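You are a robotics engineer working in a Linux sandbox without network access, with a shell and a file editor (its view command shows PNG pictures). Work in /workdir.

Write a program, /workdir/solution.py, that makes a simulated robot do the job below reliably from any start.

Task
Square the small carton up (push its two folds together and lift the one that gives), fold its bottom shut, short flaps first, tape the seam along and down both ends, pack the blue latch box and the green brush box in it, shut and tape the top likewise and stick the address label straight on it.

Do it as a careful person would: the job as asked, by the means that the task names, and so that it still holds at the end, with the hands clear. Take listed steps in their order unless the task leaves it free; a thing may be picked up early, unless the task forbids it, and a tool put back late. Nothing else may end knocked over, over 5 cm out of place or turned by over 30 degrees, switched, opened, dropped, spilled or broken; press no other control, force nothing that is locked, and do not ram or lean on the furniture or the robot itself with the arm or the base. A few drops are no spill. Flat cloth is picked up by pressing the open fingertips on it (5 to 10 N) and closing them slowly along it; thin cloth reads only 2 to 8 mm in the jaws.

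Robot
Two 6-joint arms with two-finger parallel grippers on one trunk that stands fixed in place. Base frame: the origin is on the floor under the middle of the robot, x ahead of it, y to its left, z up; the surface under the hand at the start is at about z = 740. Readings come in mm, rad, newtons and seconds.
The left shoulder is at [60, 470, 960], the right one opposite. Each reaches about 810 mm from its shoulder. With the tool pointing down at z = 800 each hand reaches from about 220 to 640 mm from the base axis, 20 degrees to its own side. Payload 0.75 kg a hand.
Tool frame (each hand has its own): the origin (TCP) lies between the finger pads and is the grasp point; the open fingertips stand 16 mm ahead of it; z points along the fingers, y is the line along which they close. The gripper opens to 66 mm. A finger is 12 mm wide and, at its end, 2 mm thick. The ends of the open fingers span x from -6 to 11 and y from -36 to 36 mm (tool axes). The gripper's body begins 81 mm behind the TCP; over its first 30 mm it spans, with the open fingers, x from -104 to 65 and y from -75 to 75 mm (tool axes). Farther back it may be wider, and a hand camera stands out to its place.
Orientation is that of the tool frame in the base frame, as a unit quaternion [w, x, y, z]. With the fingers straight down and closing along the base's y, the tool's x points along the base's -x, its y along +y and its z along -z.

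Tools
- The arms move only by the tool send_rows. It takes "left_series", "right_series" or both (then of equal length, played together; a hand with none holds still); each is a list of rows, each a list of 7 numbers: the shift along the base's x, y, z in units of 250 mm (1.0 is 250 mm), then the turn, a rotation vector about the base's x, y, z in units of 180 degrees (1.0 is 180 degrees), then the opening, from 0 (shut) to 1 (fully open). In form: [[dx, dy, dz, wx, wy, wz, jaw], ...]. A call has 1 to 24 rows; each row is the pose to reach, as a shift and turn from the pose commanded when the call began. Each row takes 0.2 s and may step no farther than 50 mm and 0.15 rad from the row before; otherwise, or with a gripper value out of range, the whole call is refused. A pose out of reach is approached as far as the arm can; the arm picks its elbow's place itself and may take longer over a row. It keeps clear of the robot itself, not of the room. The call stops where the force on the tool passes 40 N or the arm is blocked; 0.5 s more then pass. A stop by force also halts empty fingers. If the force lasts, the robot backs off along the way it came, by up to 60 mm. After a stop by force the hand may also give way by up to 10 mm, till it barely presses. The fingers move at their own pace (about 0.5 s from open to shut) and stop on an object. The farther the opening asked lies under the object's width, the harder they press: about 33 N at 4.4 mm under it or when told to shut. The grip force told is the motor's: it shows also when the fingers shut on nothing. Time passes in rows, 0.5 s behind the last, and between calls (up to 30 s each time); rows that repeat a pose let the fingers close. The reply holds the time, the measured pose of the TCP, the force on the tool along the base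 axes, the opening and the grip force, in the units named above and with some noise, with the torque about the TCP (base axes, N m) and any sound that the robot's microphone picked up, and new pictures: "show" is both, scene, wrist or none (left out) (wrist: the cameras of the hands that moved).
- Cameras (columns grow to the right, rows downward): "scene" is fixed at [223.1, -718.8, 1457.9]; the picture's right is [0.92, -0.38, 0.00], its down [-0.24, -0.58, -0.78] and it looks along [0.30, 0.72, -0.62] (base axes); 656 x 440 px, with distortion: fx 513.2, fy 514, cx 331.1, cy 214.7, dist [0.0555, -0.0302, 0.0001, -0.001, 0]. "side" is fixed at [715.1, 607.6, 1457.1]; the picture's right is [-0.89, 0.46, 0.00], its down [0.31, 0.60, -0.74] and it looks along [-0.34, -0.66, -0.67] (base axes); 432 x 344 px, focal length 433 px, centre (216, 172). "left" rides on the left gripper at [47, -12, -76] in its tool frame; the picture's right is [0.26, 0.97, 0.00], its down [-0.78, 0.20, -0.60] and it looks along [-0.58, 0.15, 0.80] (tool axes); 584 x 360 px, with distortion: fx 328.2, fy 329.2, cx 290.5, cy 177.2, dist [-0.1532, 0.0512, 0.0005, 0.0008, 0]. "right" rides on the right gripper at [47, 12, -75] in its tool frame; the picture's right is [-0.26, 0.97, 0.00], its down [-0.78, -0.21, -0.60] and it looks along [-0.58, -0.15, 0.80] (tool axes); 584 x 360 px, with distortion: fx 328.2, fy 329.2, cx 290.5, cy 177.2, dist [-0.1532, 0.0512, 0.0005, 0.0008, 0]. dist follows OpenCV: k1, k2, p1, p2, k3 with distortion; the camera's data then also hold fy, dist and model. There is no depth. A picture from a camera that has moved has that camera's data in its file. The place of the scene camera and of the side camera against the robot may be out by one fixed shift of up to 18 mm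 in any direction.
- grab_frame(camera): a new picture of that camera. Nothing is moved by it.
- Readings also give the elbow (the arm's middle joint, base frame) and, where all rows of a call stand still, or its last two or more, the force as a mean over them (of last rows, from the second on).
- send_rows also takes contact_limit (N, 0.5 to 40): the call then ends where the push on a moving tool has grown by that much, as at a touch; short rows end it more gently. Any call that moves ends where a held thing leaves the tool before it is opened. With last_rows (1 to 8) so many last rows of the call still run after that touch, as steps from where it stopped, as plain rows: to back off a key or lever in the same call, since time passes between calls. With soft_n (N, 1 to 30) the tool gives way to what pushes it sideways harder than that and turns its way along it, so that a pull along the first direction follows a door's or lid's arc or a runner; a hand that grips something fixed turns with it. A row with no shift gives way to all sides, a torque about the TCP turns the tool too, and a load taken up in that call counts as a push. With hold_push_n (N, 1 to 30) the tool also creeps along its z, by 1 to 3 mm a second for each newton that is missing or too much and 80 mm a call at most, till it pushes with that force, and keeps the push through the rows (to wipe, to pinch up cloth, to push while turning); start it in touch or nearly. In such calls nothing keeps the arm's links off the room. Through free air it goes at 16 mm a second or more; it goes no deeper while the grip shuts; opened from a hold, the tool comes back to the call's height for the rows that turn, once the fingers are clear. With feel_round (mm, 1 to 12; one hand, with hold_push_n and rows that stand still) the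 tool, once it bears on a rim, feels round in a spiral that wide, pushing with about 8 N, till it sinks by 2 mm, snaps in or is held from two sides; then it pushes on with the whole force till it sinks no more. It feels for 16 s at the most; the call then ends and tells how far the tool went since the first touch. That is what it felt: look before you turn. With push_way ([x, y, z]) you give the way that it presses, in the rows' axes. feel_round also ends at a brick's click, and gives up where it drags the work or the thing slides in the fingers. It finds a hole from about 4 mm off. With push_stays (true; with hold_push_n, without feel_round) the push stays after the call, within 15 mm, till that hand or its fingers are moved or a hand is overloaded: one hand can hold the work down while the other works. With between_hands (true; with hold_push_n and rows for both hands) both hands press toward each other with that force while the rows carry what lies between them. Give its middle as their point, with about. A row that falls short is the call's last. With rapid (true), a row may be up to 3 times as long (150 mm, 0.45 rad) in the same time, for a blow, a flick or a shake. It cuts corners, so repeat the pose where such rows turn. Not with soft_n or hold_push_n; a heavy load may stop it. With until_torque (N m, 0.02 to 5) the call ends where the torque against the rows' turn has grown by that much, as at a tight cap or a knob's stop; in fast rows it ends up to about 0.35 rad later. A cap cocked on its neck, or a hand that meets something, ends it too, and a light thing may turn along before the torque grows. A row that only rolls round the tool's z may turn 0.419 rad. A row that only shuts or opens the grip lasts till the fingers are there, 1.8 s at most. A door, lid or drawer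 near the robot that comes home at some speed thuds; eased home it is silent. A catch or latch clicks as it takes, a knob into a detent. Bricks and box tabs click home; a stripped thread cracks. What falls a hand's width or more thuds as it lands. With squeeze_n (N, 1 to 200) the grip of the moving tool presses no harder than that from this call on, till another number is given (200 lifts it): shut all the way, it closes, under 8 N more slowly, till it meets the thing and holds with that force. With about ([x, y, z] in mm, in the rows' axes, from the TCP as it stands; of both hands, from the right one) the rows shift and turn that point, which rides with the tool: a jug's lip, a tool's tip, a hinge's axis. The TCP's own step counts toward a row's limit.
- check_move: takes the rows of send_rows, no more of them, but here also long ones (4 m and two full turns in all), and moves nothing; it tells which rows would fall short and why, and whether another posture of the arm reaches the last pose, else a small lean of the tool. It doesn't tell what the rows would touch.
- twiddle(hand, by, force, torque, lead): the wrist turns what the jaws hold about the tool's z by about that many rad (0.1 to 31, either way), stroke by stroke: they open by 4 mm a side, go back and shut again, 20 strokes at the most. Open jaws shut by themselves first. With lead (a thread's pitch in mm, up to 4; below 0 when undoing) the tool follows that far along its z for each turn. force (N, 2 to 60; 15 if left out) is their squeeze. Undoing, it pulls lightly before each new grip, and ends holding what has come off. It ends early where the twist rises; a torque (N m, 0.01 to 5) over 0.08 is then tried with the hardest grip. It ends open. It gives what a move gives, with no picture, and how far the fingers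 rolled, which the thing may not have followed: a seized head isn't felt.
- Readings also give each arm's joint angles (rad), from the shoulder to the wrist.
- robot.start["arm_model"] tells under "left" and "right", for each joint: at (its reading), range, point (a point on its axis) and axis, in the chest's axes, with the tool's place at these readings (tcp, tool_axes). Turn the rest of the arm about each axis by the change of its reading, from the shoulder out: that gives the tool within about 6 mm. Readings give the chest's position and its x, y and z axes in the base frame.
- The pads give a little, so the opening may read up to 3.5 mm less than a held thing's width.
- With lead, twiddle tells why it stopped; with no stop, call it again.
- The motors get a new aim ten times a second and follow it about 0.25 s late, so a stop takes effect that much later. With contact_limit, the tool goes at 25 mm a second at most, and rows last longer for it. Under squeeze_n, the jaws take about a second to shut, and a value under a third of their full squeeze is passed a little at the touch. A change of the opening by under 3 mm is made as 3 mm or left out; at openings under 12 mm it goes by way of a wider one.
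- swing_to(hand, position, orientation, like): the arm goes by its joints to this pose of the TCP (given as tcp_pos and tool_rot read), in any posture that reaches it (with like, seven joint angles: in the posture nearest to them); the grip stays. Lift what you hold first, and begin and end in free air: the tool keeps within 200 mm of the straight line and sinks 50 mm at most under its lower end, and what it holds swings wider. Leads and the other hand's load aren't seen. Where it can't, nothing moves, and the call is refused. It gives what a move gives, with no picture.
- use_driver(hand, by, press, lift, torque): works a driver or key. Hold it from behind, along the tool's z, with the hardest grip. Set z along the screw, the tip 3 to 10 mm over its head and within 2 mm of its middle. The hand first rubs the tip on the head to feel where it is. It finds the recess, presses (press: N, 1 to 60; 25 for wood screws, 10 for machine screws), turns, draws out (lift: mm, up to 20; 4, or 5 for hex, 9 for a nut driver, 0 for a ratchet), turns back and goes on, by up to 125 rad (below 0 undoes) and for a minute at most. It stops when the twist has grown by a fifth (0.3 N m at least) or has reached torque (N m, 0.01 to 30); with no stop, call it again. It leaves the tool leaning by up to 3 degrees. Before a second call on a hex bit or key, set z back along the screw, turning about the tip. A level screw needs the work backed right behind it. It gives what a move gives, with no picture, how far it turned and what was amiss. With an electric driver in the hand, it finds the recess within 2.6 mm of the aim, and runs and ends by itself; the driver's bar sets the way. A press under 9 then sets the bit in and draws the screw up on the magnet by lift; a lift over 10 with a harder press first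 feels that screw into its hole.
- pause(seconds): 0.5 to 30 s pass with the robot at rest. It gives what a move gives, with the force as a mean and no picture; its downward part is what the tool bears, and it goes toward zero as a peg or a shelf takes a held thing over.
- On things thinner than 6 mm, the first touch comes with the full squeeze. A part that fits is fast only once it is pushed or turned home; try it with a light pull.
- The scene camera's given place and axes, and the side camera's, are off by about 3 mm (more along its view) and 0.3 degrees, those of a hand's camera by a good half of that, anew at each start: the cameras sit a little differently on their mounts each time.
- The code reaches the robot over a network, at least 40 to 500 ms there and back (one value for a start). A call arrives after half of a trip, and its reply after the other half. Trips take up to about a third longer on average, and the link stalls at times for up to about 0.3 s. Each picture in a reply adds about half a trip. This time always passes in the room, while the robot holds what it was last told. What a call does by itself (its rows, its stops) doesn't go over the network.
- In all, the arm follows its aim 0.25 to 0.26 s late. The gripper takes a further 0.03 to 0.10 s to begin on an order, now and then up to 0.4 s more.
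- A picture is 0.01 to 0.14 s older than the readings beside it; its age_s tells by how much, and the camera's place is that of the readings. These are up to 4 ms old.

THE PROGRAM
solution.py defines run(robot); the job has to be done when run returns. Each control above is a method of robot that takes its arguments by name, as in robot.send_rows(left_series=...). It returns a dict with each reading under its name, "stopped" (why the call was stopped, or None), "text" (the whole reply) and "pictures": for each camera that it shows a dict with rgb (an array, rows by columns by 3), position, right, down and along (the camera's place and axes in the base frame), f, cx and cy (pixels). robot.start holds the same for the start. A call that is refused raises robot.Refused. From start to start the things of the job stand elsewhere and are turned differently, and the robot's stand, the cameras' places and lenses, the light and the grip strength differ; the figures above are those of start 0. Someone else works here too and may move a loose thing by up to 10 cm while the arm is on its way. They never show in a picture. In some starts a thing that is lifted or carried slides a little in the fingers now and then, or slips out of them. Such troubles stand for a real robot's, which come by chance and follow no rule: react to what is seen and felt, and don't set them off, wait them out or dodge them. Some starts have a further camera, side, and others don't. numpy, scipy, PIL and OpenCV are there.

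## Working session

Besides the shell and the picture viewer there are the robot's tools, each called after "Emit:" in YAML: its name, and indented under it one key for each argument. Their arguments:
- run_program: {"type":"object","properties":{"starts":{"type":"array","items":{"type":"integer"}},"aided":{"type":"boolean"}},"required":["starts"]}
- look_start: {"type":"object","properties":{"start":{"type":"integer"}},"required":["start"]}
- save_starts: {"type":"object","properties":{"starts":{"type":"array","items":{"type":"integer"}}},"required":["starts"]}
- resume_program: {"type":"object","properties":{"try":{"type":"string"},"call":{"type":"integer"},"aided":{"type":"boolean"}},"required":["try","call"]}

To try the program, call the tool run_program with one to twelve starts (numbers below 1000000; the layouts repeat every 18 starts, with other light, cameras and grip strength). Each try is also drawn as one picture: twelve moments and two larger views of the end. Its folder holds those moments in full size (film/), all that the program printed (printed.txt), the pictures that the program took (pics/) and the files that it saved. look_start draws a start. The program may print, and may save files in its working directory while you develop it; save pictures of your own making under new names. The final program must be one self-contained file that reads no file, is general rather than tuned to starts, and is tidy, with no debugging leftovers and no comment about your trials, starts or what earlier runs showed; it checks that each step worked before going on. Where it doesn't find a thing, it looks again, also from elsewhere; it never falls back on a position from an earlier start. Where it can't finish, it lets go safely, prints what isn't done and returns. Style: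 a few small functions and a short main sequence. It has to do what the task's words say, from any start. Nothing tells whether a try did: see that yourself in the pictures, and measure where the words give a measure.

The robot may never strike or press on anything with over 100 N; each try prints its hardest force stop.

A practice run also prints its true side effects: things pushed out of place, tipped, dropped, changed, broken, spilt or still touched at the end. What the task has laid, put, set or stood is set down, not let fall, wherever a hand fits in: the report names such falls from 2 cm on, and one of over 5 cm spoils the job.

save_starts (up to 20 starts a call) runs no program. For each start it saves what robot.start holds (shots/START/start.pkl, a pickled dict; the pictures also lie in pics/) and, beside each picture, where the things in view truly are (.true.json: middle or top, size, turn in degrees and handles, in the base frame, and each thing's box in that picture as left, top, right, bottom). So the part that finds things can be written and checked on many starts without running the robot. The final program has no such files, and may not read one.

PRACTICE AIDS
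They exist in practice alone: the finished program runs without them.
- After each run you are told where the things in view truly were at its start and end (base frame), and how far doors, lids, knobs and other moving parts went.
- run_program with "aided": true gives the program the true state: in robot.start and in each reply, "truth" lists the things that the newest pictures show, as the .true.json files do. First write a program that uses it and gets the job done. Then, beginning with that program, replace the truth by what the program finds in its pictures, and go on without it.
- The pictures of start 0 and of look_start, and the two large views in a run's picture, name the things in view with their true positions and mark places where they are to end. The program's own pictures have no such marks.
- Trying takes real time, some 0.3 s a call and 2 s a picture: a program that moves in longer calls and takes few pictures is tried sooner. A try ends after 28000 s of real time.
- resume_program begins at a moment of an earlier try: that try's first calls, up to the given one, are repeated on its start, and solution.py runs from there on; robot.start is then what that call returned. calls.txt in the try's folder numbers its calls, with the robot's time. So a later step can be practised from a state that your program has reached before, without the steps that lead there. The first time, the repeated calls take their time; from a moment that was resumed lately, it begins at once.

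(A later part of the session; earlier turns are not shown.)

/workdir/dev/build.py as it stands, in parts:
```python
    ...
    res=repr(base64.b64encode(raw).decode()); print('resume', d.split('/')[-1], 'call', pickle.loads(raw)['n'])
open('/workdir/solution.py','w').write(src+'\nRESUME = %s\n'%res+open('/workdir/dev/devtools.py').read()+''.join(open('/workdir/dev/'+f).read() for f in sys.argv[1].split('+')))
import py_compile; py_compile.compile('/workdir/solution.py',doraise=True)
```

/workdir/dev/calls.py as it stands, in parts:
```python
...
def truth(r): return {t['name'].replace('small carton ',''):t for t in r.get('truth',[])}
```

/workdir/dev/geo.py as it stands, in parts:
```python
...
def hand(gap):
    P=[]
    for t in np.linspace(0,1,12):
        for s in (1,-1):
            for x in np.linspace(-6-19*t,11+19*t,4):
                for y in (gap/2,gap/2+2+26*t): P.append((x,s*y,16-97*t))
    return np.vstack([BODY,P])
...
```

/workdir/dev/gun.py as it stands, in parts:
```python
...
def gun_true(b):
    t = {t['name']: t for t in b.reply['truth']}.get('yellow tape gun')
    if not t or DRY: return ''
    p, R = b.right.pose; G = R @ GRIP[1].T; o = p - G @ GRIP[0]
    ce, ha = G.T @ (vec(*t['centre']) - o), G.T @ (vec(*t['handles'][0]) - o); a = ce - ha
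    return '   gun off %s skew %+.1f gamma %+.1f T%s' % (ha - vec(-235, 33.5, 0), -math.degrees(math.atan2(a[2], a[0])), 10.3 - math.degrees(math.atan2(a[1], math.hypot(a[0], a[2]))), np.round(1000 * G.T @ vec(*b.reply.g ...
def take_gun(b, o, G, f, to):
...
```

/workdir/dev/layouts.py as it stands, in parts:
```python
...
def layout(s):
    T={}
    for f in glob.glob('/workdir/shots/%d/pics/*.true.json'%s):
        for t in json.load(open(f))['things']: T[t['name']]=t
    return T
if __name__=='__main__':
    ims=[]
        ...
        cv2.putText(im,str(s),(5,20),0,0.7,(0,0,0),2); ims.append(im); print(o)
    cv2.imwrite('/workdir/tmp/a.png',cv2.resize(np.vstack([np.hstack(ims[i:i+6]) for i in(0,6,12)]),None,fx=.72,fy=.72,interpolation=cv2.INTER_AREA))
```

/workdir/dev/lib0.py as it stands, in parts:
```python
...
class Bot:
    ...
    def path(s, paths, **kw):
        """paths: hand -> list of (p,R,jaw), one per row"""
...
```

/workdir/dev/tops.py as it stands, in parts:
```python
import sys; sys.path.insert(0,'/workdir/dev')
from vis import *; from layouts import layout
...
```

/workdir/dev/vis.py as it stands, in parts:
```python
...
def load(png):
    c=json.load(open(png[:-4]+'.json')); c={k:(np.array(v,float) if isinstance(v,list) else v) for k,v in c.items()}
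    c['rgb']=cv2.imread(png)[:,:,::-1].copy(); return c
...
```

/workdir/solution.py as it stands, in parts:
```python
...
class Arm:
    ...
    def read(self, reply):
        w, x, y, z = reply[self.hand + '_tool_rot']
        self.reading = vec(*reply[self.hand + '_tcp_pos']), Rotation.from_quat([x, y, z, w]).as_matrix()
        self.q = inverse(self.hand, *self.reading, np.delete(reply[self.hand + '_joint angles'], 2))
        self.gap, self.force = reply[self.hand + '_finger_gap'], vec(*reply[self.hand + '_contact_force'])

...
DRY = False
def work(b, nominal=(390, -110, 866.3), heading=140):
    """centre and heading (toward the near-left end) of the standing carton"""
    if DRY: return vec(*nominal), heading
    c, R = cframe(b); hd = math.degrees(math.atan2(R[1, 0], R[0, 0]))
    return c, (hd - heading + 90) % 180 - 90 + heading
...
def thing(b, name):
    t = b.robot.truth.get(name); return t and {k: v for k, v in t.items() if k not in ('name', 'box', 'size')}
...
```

```bash
cd /workdir; mkdir -p src
cat > src/a_motion.py <<'EOF'
"""Squares a flat carton up, shuts and tapes its bottom, packs it, shuts and tapes its top and labels it."""
import itertools
import math

import cv2
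import numpy as np
from scipy.ndimage import map_coordinates
from scipy.optimize import least_squares
from scipy.spatial.transform import Rotation

# Lengths are in mm, forces in N; headings, leans and bends are in degrees, joint angles in rad.
X, Y, Z = np.eye(3)
TABLE = 740.
HANDS = ('left', 'right')
SIDE = {'left': 1, 'right': -1}
SHOULDER = {'left': np.array([60., 470., 960.]), 'right': np.array([60., -470., 960.])}
UPPER, CRANK, FORE, HAND, TIP, SPAN = 300., 60., 300., 199.7, 16., 66.
LOW = np.array([-3.05, -1.81, 0.04, -3.05, -1.83, -3.05])
HIGH = np.array([3.05, 1.22, 3.10, 3.05, 2.19, 3.05])
LAG = np.radians([0.18, 1.2, 0.53, 0.13, 0.17, 0.2])          # friction: how far a moving joint trails its command
GIVE = np.radians([0.3, 0.26, 0.17, 0.7, 0.5, 3.3]) / 1000    # softness of the joints, per N mm


class Failed(Exception):
    """A step did not work."""


def check(holds, trouble):
    if not holds:
        raise Failed(trouble)


# ---------------------------------------------------------------- geometry

def vec(*v):
    return np.array(v, float)


def unit(v):
    return np.asarray(v, float) / np.linalg.norm(v)


def flat(heading):
    return vec(math.cos(math.radians(heading)), math.sin(math.radians(heading)), 0)


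def bearing(v):
    return math.degrees(math.atan2(v[1], v[0]))


def nearest(heading, wanted, period=180):
    """The equivalent of a heading that lies nearest to the wanted one."""
    return (heading - wanted + period / 2) % period - period / 2 + wanted


def turn(w):
    return cv2.Rodrigues(np.asarray(w, float))[0]


def rot(axis, degrees):
    return turn(unit(axis) * math.radians(degrees))


def rotvec(R):
    return Rotation.from_matrix(R).as_rotvec()


def ry(a):
    return np.array([[math.cos(a), 0, math.sin(a)], [0, 1, 0], [-math.sin(a), 0, math.cos(a)]])


def rz(a):
    return np.array([[math.cos(a), -math.sin(a), 0], [math.sin(a), math.cos(a), 0], [0, 0, 1]])


def frame(z, y):
    """Axes with z along z and y as near to y as can be."""
    z = unit(z)
    y = unit(y - z * np.dot(y, z))
    return np.column_stack([np.cross(y, z), y, z])


def tilt(heading, lean, roll=0):
    """The tool pointing down, its fingers leaned toward a heading, rolled about itself."""
    return rz(math.radians(heading)) @ ry(math.radians(180 - lean)) @ rz(math.radians(roll))


def tip(point, R, local=TIP * Z):
    """The tool pose that puts the fingertips, or another point of the tool, at a point."""
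    return point - R @ local, R


def moved(pose, by):
    return pose[0] + by, pose[1]


def blend(a, b, t):
    return a[0] + t * (b[0] - a[0]), turn(t * rotvec(b[1] @ a[1].T)) @ a[1]


def steps(a, b, mm, rad):
    longest = max(np.linalg.norm(b[0] - a[0]) / mm, np.linalg.norm(rotvec(b[1] @ a[1].T)) / rad)
    return max(1, math.ceil(longest - 1e-6))


def grid(*ranges):
    return np.array(list(itertools.product(*ranges)), float)


class Thing:
    """An upright block: its middle, the heading of its length, and half its length, width and height."""

    def __init__(self, centre, heading, half=(0, 0, 0)):
        self.centre, self.heading, self.half = vec(*centre), heading, vec(*half)
        self.along, self.across = flat(heading), flat(heading - 90)
        self.axes = np.array([self.along, self.across, Z])

    def at(self, along, across=0., up=0.):
        return self.centre + vec(along, across, up) @ self.axes

    def local(self, points):
        return (points - self.centre) @ self.axes.T

    def block(self, centre, half):
        return Thing(self.at(*centre), self.heading, half)

    def points(self, n=2):
        return self.centre + grid(*(np.linspace(-h, h, k) for h, k in zip(self.half, (n, n, 2)))) @ self.axes

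    def distance(self, points):
        out = np.abs(self.local(points)) - self.half
        return (np.linalg.norm(np.maximum(out, 0), axis=-1) + np.minimum(out.max(axis=-1), 0)).min()


PLINTH = Thing((-130, 0, 730), 0, (300, 700, 100))
BODY = np.vstack([grid((-25, 25), range(-75, 76, 25), (-81, -111)), grid((-104, -78, -52), (-25, 25), (-81, -125)),
                  grid((40, 65), (-32, 0, 32), (-66, -105)), grid((-32, 32), (-32, 32), (-150, -190, -230))])


def hull(pose, gap):
    """Points on the outside of a hand."""
    fingers = [(x, side * (gap / 2 + 2 + 26 * t), TIP - 97 * t)
               for t in (0, .2, .4, .7) for x in (-6 - 19 * t, 11 + 19 * t) for side in (1, -1)]
    return pose[0] + np.vstack([fingers, BODY]) @ pose[1].T


# ---------------------------------------------------------------- the arms

def forward(hand, q):
    s = -SIDE[hand]
    waist = rz(s * q[0])
    fore = waist @ ry(q[1] + q[2])
    R = fore @ rz(s * q[3]) @ ry(q[4]) @ rz(s * q[5])
    return SHOULDER[hand] + waist @ ry(q[1]) @ vec(CRANK, 0, UPPER) + FORE * fore[:, 2] + HAND * R[:, 2], R


def inverse(hand, pose, near=None):
    """Joint angles for a pose, nearest to near or else in the usual posture; beyond reach the arm is stretched."""
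    (p, R), s = pose, -SIDE[hand]
    w = p - HAND * R[:, 2] - SHOULDER[hand]
    upper, crank = math.hypot(UPPER, CRANK), math.atan2(CRANK, UPPER)
    d = np.clip(np.linalg.norm(w), 100, upper + FORE - 1)
    bend = math.acos((d * d - upper ** 2 - FORE ** 2) / (2 * upper * FORE))
    lift = math.atan2(math.hypot(w[0], w[1]), w[2]) - math.atan2(FORE * math.sin(bend), upper + FORE * math.cos(bend))
    q = [s * math.atan2(w[1], w[0]), lift - crank, bend + crank]
    M = (rz(s * q[0]) @ ry(q[1] + q[2])).T @ R
    options = [vec(*q, s * math.atan2(k * M[1, 2], k * M[0, 2]), k * math.acos(np.clip(M[2, 2], -1, 1)),
                   s * math.atan2(k * M[2, 1], -k * M[2, 0])) for k in (1, -1)]
    if near is None:
        return options[0]
    return min((o + 2 * math.pi * np.round((near - o) / (2 * math.pi)) for o in options), key=lambda o: np.abs(o - near).sum())


def ease(hand, pose):
    """How far, in about mm, a pose lies from the end of the arm's reach, its joints' limits and a straight wrist."""
    q = inverse(hand, pose)
    reach = np.linalg.norm(pose[0] - HAND * pose[1][:, 2] - SHOULDER[hand])
    return min(603 - reach, reach - 230, 150 * (q - LOW).min(), 150 * (HIGH - q).min(), 150 * (q[4] - 0.12))


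def droop(hand, q):
    """How far the arm's weight turns its joints from where they are told to be."""
    p, R = forward(hand, q)
    return np.radians([0, 0.0027 * math.hypot(*(p - 100 * R[:, 2] - SHOULDER[hand])[:2]), 0.22, 0, 0, 0])


def give(hand, q, force, local):
    """How far the joints must be told past their angles for a point of the tool to exert a force."""
    if not force.any():
        return np.zeros(6)
    places = [p + R @ local for p, R in (forward(hand, q + d) for d in np.vstack([np.zeros(6), 1e-5 * np.eye(6)]))]
    return GIVE * ((np.array(places[1:]) - places[0]) @ force) / 1e-5


def axes_of(picture):
    return np.column_stack([picture[k] for k in ('right', 'down', 'along')])


class Arm:
    """One arm: what it reads (q), how far that is off (offset), where it is to be (aim) and what it was told."""

    def __init__(self, hand, start):
        self.hand, self.offset, self.jaw = hand, np.zeros(6), 1.
        self.push, self.point = np.zeros(3), TIP * Z
        self.weight, self.mass = 0., np.zeros(3)
        self.read(start)
        self.settle()
        (p, R), picture = self.reading, start['pictures'][hand]
        self.told = self.told[0], frame(-Z, R[:, 1])
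        self.lens, self.askew = (R.T @ (picture['position'] - p), R.T @ axes_of(picture)), np.zeros(6)

    def read(self, reply):
        w, x, y, z = reply[self.hand + '_tool_rot']
        self.reading = vec(*reply[self.hand + '_tcp_pos']), Rotation.from_quat([x, y, z, w]).as_matrix()
        self.q = inverse(self.hand, self.reading, np.delete(reply[self.hand + '_joint angles'], 2))
        self.gap, self.force = reply[self.hand + '_finger_gap'], vec(*reply[self.hand + '_contact_force'])
        self.torque = 1000 * vec(*reply[self.hand + '_wrist_torque'])

    def settle(self):
        """After a stop, the robot counts from where the arm is."""
        self.told = forward(self.hand, self.q - droop(self.hand, self.q))
        self.aim, self.sag, self.push = self.q + self.offset, np.zeros(6), np.zeros(3)

    @property
    def pose(self):
        return forward(self.hand, self.q + self.offset)

    @property
    def goal(self):
        return forward(self.hand, self.aim)

    @property
    def miss(self):
        return self.pose[0] - self.goal[0]

    def where(self, local=TIP * Z):
        p, R = self.pose
        return p + R @ local

    def commands(self, joints, push):
        """Poses to command for a run of true joint angles, leading each joint by its friction and its load."""
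        poses, play, last = [], np.zeros(6), self.aim
        for q, force in zip(joints, np.linspace(self.push, push, len(joints) + 1)[1:]):
            play, last = np.clip(play + (q - last) / math.radians(0.15), -1, 1), q
            rest = q - self.offset + self.sag - droop(self.hand, q)
            rest += give(self.hand, q, force, self.point) + give(self.hand, q, self.weight * Z, self.mass)
            poses.append(forward(self.hand, rest + LAG * play))
        self.push = push
        return poses + [poses[-1], forward(self.hand, rest)]


class Body:
    """Both arms, moved by true poses among the things on the table."""

    def __init__(self, robot):
        self.robot, self.heard = robot, ''
        self.arm = {h: Arm(h, robot.start) for h in HANDS}
        self.left, self.right = self.arm['left'], self.arm['right']
        self.things = {'plinth': PLINTH}

    def take(self, reply):
        self.heard += reply['text'].partition('heard')[2].partition('\n')[0]
        for arm in self.arm.values():
            arm.read(reply)
        return reply['stopped']

    def wait(self, seconds):
        self.take(self.robot.pause(seconds=seconds))

    def grip(self, hand, jaw):
        self.arm[hand].jaw = jaw
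        if self.take(self.robot.send_rows(**{hand + '_series': [[0] * 6 + [jaw]] * 4})):
            self.arm[hand].settle()
        return self.arm[hand].gap

    def play(self, joints, jaws=None, push=None):
        """Runs the arms through lists of joint angles, one a row. False if the robot stopped them."""
        arms = [self.arm[h] for h in joints]
        poses = {a: [a.told] + a.commands(joints[a.hand], (push or {}).get(a.hand, a.push)) for a in arms}
        rows = {a: [] for a in arms}
        for i in range(1, len(poses[arms[0]])):
            n = max(steps(p[i - 1], p[i], 48, 0.145) for p in poses.values())
            for a in arms:
                rows[a] += [blend(poses[a][i - 1], poses[a][i], k / n) for k in range(1, n + 1)]
        count = len(rows[arms[0]])
        opening = {a: np.interp(range(count), [-1, count - 3], [a.jaw, (jaws or {}).get(a.hand, a.jaw)]) for a in arms}
        for chunk in np.array_split(np.arange(count), math.ceil(count / 24)):
            series = {a.hand + '_series': [[*(rows[a][i][0] - a.told[0]) / 250, *rotvec(rows[a][i][1] @ a.told[1].T) / math.pi,
                                            opening[a][i]] for i in chunk] for a in arms}
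            stopped = self.take(self.robot.send_rows(**{k: np.array(v).tolist() for k, v in series.items()}))
            for a in arms:
                a.told, a.jaw = rows[a][chunk[-1]], float(opening[a][chunk[-1]])
                if stopped:
                    a.settle()
            if stopped:
                return False
        for a in arms:
            a.aim = joints[a.hand][-1]
        return True

    def move(self, ways, speed=30, jaws=None, push=None):
        """Takes each hand straight from pose to pose of its list, both in step; speed is in mm a row."""
        ways = {h: [self.arm[h].goal] + (w if isinstance(w, list) else [w]) for h, w in ways.items()}
        joints = {h: [self.arm[h].aim] for h in ways}
        for i in range(1, min(map(len, ways.values()))):
            n = max(steps(w[i - 1], w[i], speed, min(0.12, speed / 120)) for w in ways.values())
            for h, w in ways.items():
                for k in range(1, n + 1):
                    joints[h].append(np.clip(inverse(h, blend(w[i - 1], w[i], k / n), joints[h][-1]), LOW, HIGH))
        return self.play({h: q[1:] for h, q in joints.items()}, jaws, push)

    def shift(self, by, speed=20, jaws=None, push=None):
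        return self.move({h: moved(self.arm[h].goal, d) for h, d in by.items()}, speed, jaws, push)

    def clearance(self, points, ignore=()):
        return min(thing.distance(points) for name, thing in self.things.items() if name not in ignore)

    def room(self, hand, pose, gap=SPAN, ignore=()):
        """The least margin, in mm, of a hand at a pose: to its arm's limits, to the table and to the things."""
        points = hull(pose, gap)
        return min(ease(hand, pose), points[16:, 2].min() - TABLE + 10, self.clearance(points, ignore))

    def route(self, hand, pose):
        """Joint angles from where the arm is to a pose, going over the things as low as is safe."""
        def points(q):
            return hull(forward(hand, q), SPAN)

        def lifted(q, level):
            return inverse(hand, moved(forward(hand, q), max(0, level - points(q)[:, 2].min()) * Z), q)

        def margin(path):
            return min(min(self.clearance(p), p[:, 2].min() - TABLE) for p in map(points, path))

        ends, paths = [self.arm[hand].aim, np.clip(inverse(hand, pose), LOW, HIGH)], []
        for level in (0, 850, 900, 950, 1000, 1040, 1080):
            stops = [ends[0], lifted(ends[0], level), lifted(ends[1], level), ends[1]]
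            paths.append([ends[0]] + [q for a, b in zip(stops, stops[1:])
                                      for q in np.linspace(a, b, math.ceil(np.abs(b - a).max() / 0.11 - 1e-3) + 1)[1:]])
            if margin(paths[-1]) > min(25, margin(ends) - 2):
                return paths[-1]
        return max(paths, key=margin)

    def travel(self, goals, jaws=None):
        """Takes hands through free air to poses, by their joints."""
        for _ in range(3):
            paths = {h: np.array(self.route(h, pose)) for h, pose in goals.items()}
            times = np.linspace(0, 1, max(3, *map(len, paths.values())))[1:]
            joints = {h: np.column_stack([np.interp(times, np.linspace(0, 1, len(p)), q) for q in p.T]) for h, p in paths.items()}
            if self.play(joints, jaws, {h: np.zeros(3) for h in goals}):
                astray = [self.arm[h] for h in goals if np.abs(self.arm[h].q + self.arm[h].offset - self.arm[h].aim).max() > 0.12]
                if not astray:
                    return
                for arm in astray:
                    arm.settle()
        raise Failed('an arm does not get where it is sent')

    def trim(self, *hands):
        """In free air: brings the hands onto their goals, and learns how far they sag."""
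        for _ in range(3):
            off = [self.arm[h] for h in hands if np.linalg.norm(self.arm[h].miss) > 1.5]
            if not off:
                return
            aims = {arm.hand: [arm.aim] for arm in off}
            for arm in off:
                arm.sag = np.clip(arm.sag + 0.7 * (arm.aim - arm.q - arm.offset), -0.03, 0.03)
                arm.aim = arm.q + arm.offset
            self.play(aims)

    def home(self, *hands):
        self.travel({h: tip(vec(310, 370 * SIDE[h], 1000), tilt(-25 * SIDE[h], 10)) for h in hands}, {h: 1 for h in hands})
EOF
cat > dev/tools.py <<'EOF'
import pickle, base64, time
np.set_printoptions(precision=1, suppress=True, linewidth=200)
LOG = open('log.txt', 'w'); DRY = False
def log(*a): print(*a, file=LOG, flush=True)
class Rec:
    def __init__(s, robot):
        s._r = robot; s.start = robot.start; s.Refused = robot.Refused; s.f = open('calls.pkl', 'wb'); s.n = 0; s.truth = {t['name']: t for t in robot.start.get('truth', [])}; s.last = robot.start; s.time = 0
        pickle.dump(('start', {}, s.strip(robot.start), None), s.f)
    def strip(s, r): return {k: (v if k != 'pictures' else {c: {a: b for a, b in p.items() if a != 'rgb'} for c, p in v.items()}) for k, v in r.items()}
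    def __getattr__(s, n):
        def f(**k):
            r = getattr(s._r, n)(**k); s.n += 1; s.last = r; s.time = r.get('time_s', s.time)
            pickle.dump((n, k, s.strip(r), None), s.f); s.f.flush()
            s.truth.update({t['name']: t for t in r.get('truth', [])})
            if r.get('stopped'): log('  #%d STOP' % s.n, r['stopped'][:90])
            for l in r['text'].split('\n'):
                if 'heard' in l: log('  #%d' % s.n, l[:60])
            return r
        return f
EOF
cat > dev/collect.py <<'EOF'
def look_poses(b, hand, target, distance, tilts=(0, 20, 35)):
    lens, axes = b.arm[hand].lens
    sight = frame(axes @ vec(0, -0.15, 1), axes[:, 1])
    toward = bearing(SHOULDER[hand] - target)
    for lean, side in [(0, 0)] + list(itertools.product(tilts[1:], (-60, 0, 60))):
        ray = tilt(toward + 180 + side, lean)
        for roll in range(0, 360, 30):
            R = ray @ rz(math.radians(roll)) @ sight.T
            pose = target - distance * ray[:, 2] - R @ lens, R
            if b.room(hand, pose) > 25: yield pose
def look(b, hand, target, distance, tag):
    poses = list(look_poses(b, hand, target, distance))
    if not poses: log('none', tag); return
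    pose = min(poses, key=lambda p: np.abs(inverse(hand, p) - b.arm[hand].aim) @ [3, 3, 3, 1, 1, .7])
    b.travel({hand: pose}); b.robot.grab_frame(camera=hand); log(b.robot.n, tag, hand, np.degrees(b.arm[hand].q), b.arm[hand].miss)
def run(robot):
    b = Body(Rec(robot)); T = b.robot.truth
    b.things['far'] = Thing((900, 0, 870), 0, (270, 900, 140)); b.things['low'] = Thing((450, 0, 778), 0, (250, 900, 38))
    b.home(*HANDS)
    for h, t in (('right', (480, -540)), ('right', (420, -200)), ('left', (450, 220)), ('left', (400, 0))):
        if t == (450, 220): b.home('right')
        look(b, h, vec(*t, 740), 450, 'survey')
    t = T['small carton']; c = Thing(t['centre'], t['yaw'] + 180)
    for h in HANDS:
        s = SIDE[h]; spots = [c.at(*p) for p in ((-75, 0), (-75 + 150 * s, -90), (-75 + 150 * s, 90))]
        cand = [p for t, dist in zip(spots, (400, 260, 280)) for p in look_poses(b, h, t, dist)]
        if len(cand) < 20: cand += list(look_poses(b, h, spots[1], 420, (0, 40, 50)))
        Q = np.array([inverse(h, p) for p in cand]) * [2, 2, 2, 1, 1.5, .7]; pick = [int(np.linalg.norm(Q - Q.mean(0), axis=1).argmin())]
        while len(pick) < 7: pick.append(int(np.linalg.norm(Q[:, None] - Q[pick], axis=2).min(1).argmax()))
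        while pick:
            i = min(pick, key=lambda i: np.abs(inverse(h, cand[i]) - b.arm[h].aim).max()); pick.remove(i)
            b.travel({h: cand[i]}); b.robot.grab_frame(camera=h); log(b.robot.n, 'calib', h, np.degrees(b.arm[h].q), b.arm[h].miss)
        for n in (('blue latch box', 'green brush box', 'address label') if h == 'left' else ('yellow tape gun',)):
            if n in T: look(b, h, vec(*T[n]['centre']), 330 if h == 'right' else 240, n.split()[0])
        b.home(h)
EOF
cat > dev/mk.py <<'EOF'
# usage: mk.py part+part+... [run start mark]     parts are looked for in src/ and dev/
import sys, glob, base64, pickle, os, py_compile
out = ''
for p in sys.argv[1].split('+'):
    f = (glob.glob('/workdir/src/%s_*.py' % p) or ['/workdir/dev/%s.py' % p])[0]; out += ('\n\n' if out else '') + open(f).read()
    if p == 'tools':
        res = None
        if len(sys.argv) > 2:
            d = '/workdir/runs/%03d_start%s' % (int(sys.argv[2]), sys.argv[3]); raw = open(d + '/mark_%s.pkl' % sys.argv[4], 'rb').read()
            res = base64.b64encode(raw).decode(); print('resume', d.split('/')[-1], 'call', pickle.loads(raw)['n'])
        out += 'RESUME = %r\n' % res
open('/workdir/solution.py', 'w').write(out); py_compile.compile('/workdir/solution.py', doraise=True)
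EOF
cat > dev/fake.py <<'EOF'
"""A perfect robot for dry runs."""
import sys, os, pickle, importlib.util, numpy as np
from scipy.spatial.transform import Rotation
sys.path.insert(0, '/workdir/dev'); os.chdir('/workdir/tmp')
from layouts import layout
spec = importlib.util.spec_from_file_location('sol', '/workdir/solution.py'); S = importlib.util.module_from_spec(spec); spec.loader.exec_module(S); S.DRY = True
def links(h, q):
    s = -S.SIDE[h]; e = S.SHOULDER[h] + S.rz(s * q[0]) @ S.ry(q[1]) @ S.vec(60, 0, 300); p, R = S.forward(h, q); w = p - 200 * R[:, 2]
    return np.linspace(e, w, 8)
class Fake:
    class Refused(Exception): pass
    def __init__(s, n, truth=None, verbose=False):
        s.start = pickle.load(open('/workdir/shots/%d/start.pkl' % n, 'rb')); s.t = s.n = 0; s.verbose = verbose; s.W = {}; s.tag = ''; s.extra = None
        s.truth = list((truth or layout(n)).values()); s.told, s.q, s.jaw = {}, {}, {}
        for h in S.HANDS:
            a = S.Arm(h, s.start); s.told[h], s.q[h], s.jaw[h] = a.told, a.q - S.droop(h, a.q), 1.
        s.start = dict(s.start, truth=s.truth)
    def reply(s):
        r = dict(time_s=s.t, stopped=None, text='', pictures={}, truth=s.truth)
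        for h in S.HANDS:
            q = s.q[h] + S.droop(h, s.q[h]); p, R = S.forward(h, q); x, y, z, w = Rotation.from_matrix(R).as_quat()
            r.update({h + '_tcp_pos': list(p), h + '_tool_rot': [w, x, y, z], h + '_joint angles': list(np.insert(q, 2, 0)), h + '_finger_gap': 66 * s.jaw[h], h + '_contact_force': [0, 0, 0], h + '_wrist_torque': [0, 0, 0]})
        return r
    def warn(s, key, v):
        if v > 0: key = s.tag + ':' + key; s.W[key] = max(s.W.get(key, 0), round(float(v)))
    def send_rows(s, left_series=None, right_series=None, **k):
        s.n += 1; ser = {h: r for h, r in (('left', left_series), ('right', right_series)) if r}; base = dict(s.told)
        n = len(next(iter(ser.values()))); assert n <= 24
        for i in range(n):
            for h, rows in ser.items():
                r = np.array(rows[i]); p, R = base[h][0] + 250 * r[:3], S.turn(r[3:6] * np.pi) @ base[h][1]; assert 0 <= r[6] <= 1
                assert np.linalg.norm(p - s.told[h][0]) <= 50.01 and np.linalg.norm(S.rotvec(R @ s.told[h][1].T)) <= .1501
                q = S.inverse(h, (p, R), s.q[h]); s.warn(h[0] + 'jump', np.degrees(np.abs(q - s.q[h]).max()) - 28)
                s.told[h], s.q[h], s.jaw[h] = (p, R), q, r[6]
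                s.warn(h[0] + 'reach', np.linalg.norm(p - S.HAND * R[:, 2] - S.SHOULDER[h]) - 601)
                for j in range(6): s.warn('%sq%d' % (h[0], j + 1), np.degrees(max(S.LOW[j] - q[j], q[j] - S.HIGH[j])) + 1)
                s.warn(h[0] + 'sing', 8 - np.degrees(q[4]))
            P = {h: S.hull(S.forward(h, s.q[h] + S.droop(h, s.q[h])), 66 * s.jaw[h]) for h in S.HANDS}; L = {h: links(h, s.q[h]) for h in S.HANDS}
            D = lambda a, b: np.linalg.norm(a[:, None] - b[None], axis=2).min()
            s.warn('hands', 18 - D(P['left'], P['right'])); s.warn('links', 50 - min(D(P['left'], L['right']), D(L['left'], P['right']), D(L['left'], L['right']) - 30))
            for h in ser: s.warn(h[0] + 'plinth', 8 - S.PLINTH.distance(P[h])); s.warn(h[0] + 'table', 748 - P[h][16:, 2].min())
            if s.extra: s.extra(s, P, ser)
        s.t += .2 * n + .9
        if s.verbose: print('#%d' % s.n, s.tag, *['%s%s' % (h[0], np.degrees(s.q[h]).round().astype(int)) for h in ser])
        return s.reply()
    def grab_frame(s, camera): s.n += 1; return dict(text='', pictures={}, truth=s.truth)
    def pause(s, seconds): s.n += 1; s.t += seconds; return s.reply()
if __name__ == '__main__':
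    for n in map(int, sys.argv[1].split(',')):
        f = Fake(n, verbose=len(sys.argv) > 2); S.run(f); print(n, '%d s, %d calls' % (f.t, f.n), f.W)
EOF
python3 dev/mk.py a+tools+collect; time python3 dev/fake.py 0,2,4,7,10,13,14; cat tmp/log.txt | tail -24
```

```text
0 127 s, 54 calls {}
2 149 s, 57 calls {}
4 137 s, 56 calls {}
7 122 s, 56 calls {}
10 141 s, 57 calls {}
13 126 s, 54 calls {}
14 137 s, 58 calls {}
50 calib right [ -0.6  11.7 120.1  67.6  28.3 125.6] [-0.  0. -0.]
52 calib right [ 41.3 -17.3 126.9   0.2  22.2 164.7] [-0. -0.  0.]
3 survey right [  5.3 -31.2 124.5 -16.   80.8 -24.2] [-0. -0.  0.]
5 survey right [ 11.2 -29.4 127.4  31.1  77.1   6.1] [-0. -0.  0.]
8 survey left [ 20.2 -23.6 119.1  15.8  78.   -3.8] [-0.  0.  0.]
10 survey left [ 33.7 -10.6 117.2  45.6  59.8  26.6] [-0.  0.  0.]
12 calib left [60.3 41.  66.7 31.4 60.6 15.3] [-0.  0. -0.]
14 calib left [ 47.3  26.3 108.2 122.   23.8  10. ] [-0.  0. -0.]
17 calib left [ 79.9  41.7  65.5 -12.9  43.8 114.7] [-0.  0. -0.]
19 calib left [ 39.5  37.2  76.6  40.9  34.3 161.2] [-0.  0. -0.]
24 calib left [  61.9   26.3  108.4 -122.7   23.7  -38.9] [-0.  0. -0.]
26 calib left [  85.5   48.    57.2  -47.1   55.5 -130.8] [-0.  0. -0.]
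28 calib left [  43.5   40.1   65.3   13.3   45.8 -145.3] [ 0. -0.  0.]
30 blue left [ 46.   36.2  70.8  13.3  83.7 -65.8] [-0.  0. -0.]
32 green left [ 40.1  42.6  58.6   6.6  76.4 -85.7] [ 0. -0.  0.]
34 address left [ 49.2  37.5  62.1 -29.5  67.7 -49.2] [ 0. -0.  0.]
37 calib right [ 12.5  16.6  99.   -0.   57.6 -15. ] [0. 0. 0.]
39 calib right [ 71.5  26.8  80.1 -39.5 110.7 -25.8] [-0. -0.  0.]
41 calib right [  23.7    8.8  138.9 -135.5   34.   -21.1] [-0. -0. -0.]
44 calib right [  71.7   -9.3  123.8  -49.3   51.9 -164.2] [-0. -0.  0.]
48 calib right [  1.8   8.8 139.1 135.9  34.   -9. ] [-0. -0. -0.]
51 calib right [ 63.2 -10.1 118.7 -26.3  50.4 144.9] [-0. -0.  0.]
54 calib right [ -7.4 -10.5 141.5  29.2  18.2 161.6] [-0.  0. -0.]
56 yellow right [-21.2 -15.5 131.9  47.3  30.2  86.1] [-0.  0.  0.]
real	0m8.804s
user	0m8.575s
sys	0m0.160s
```

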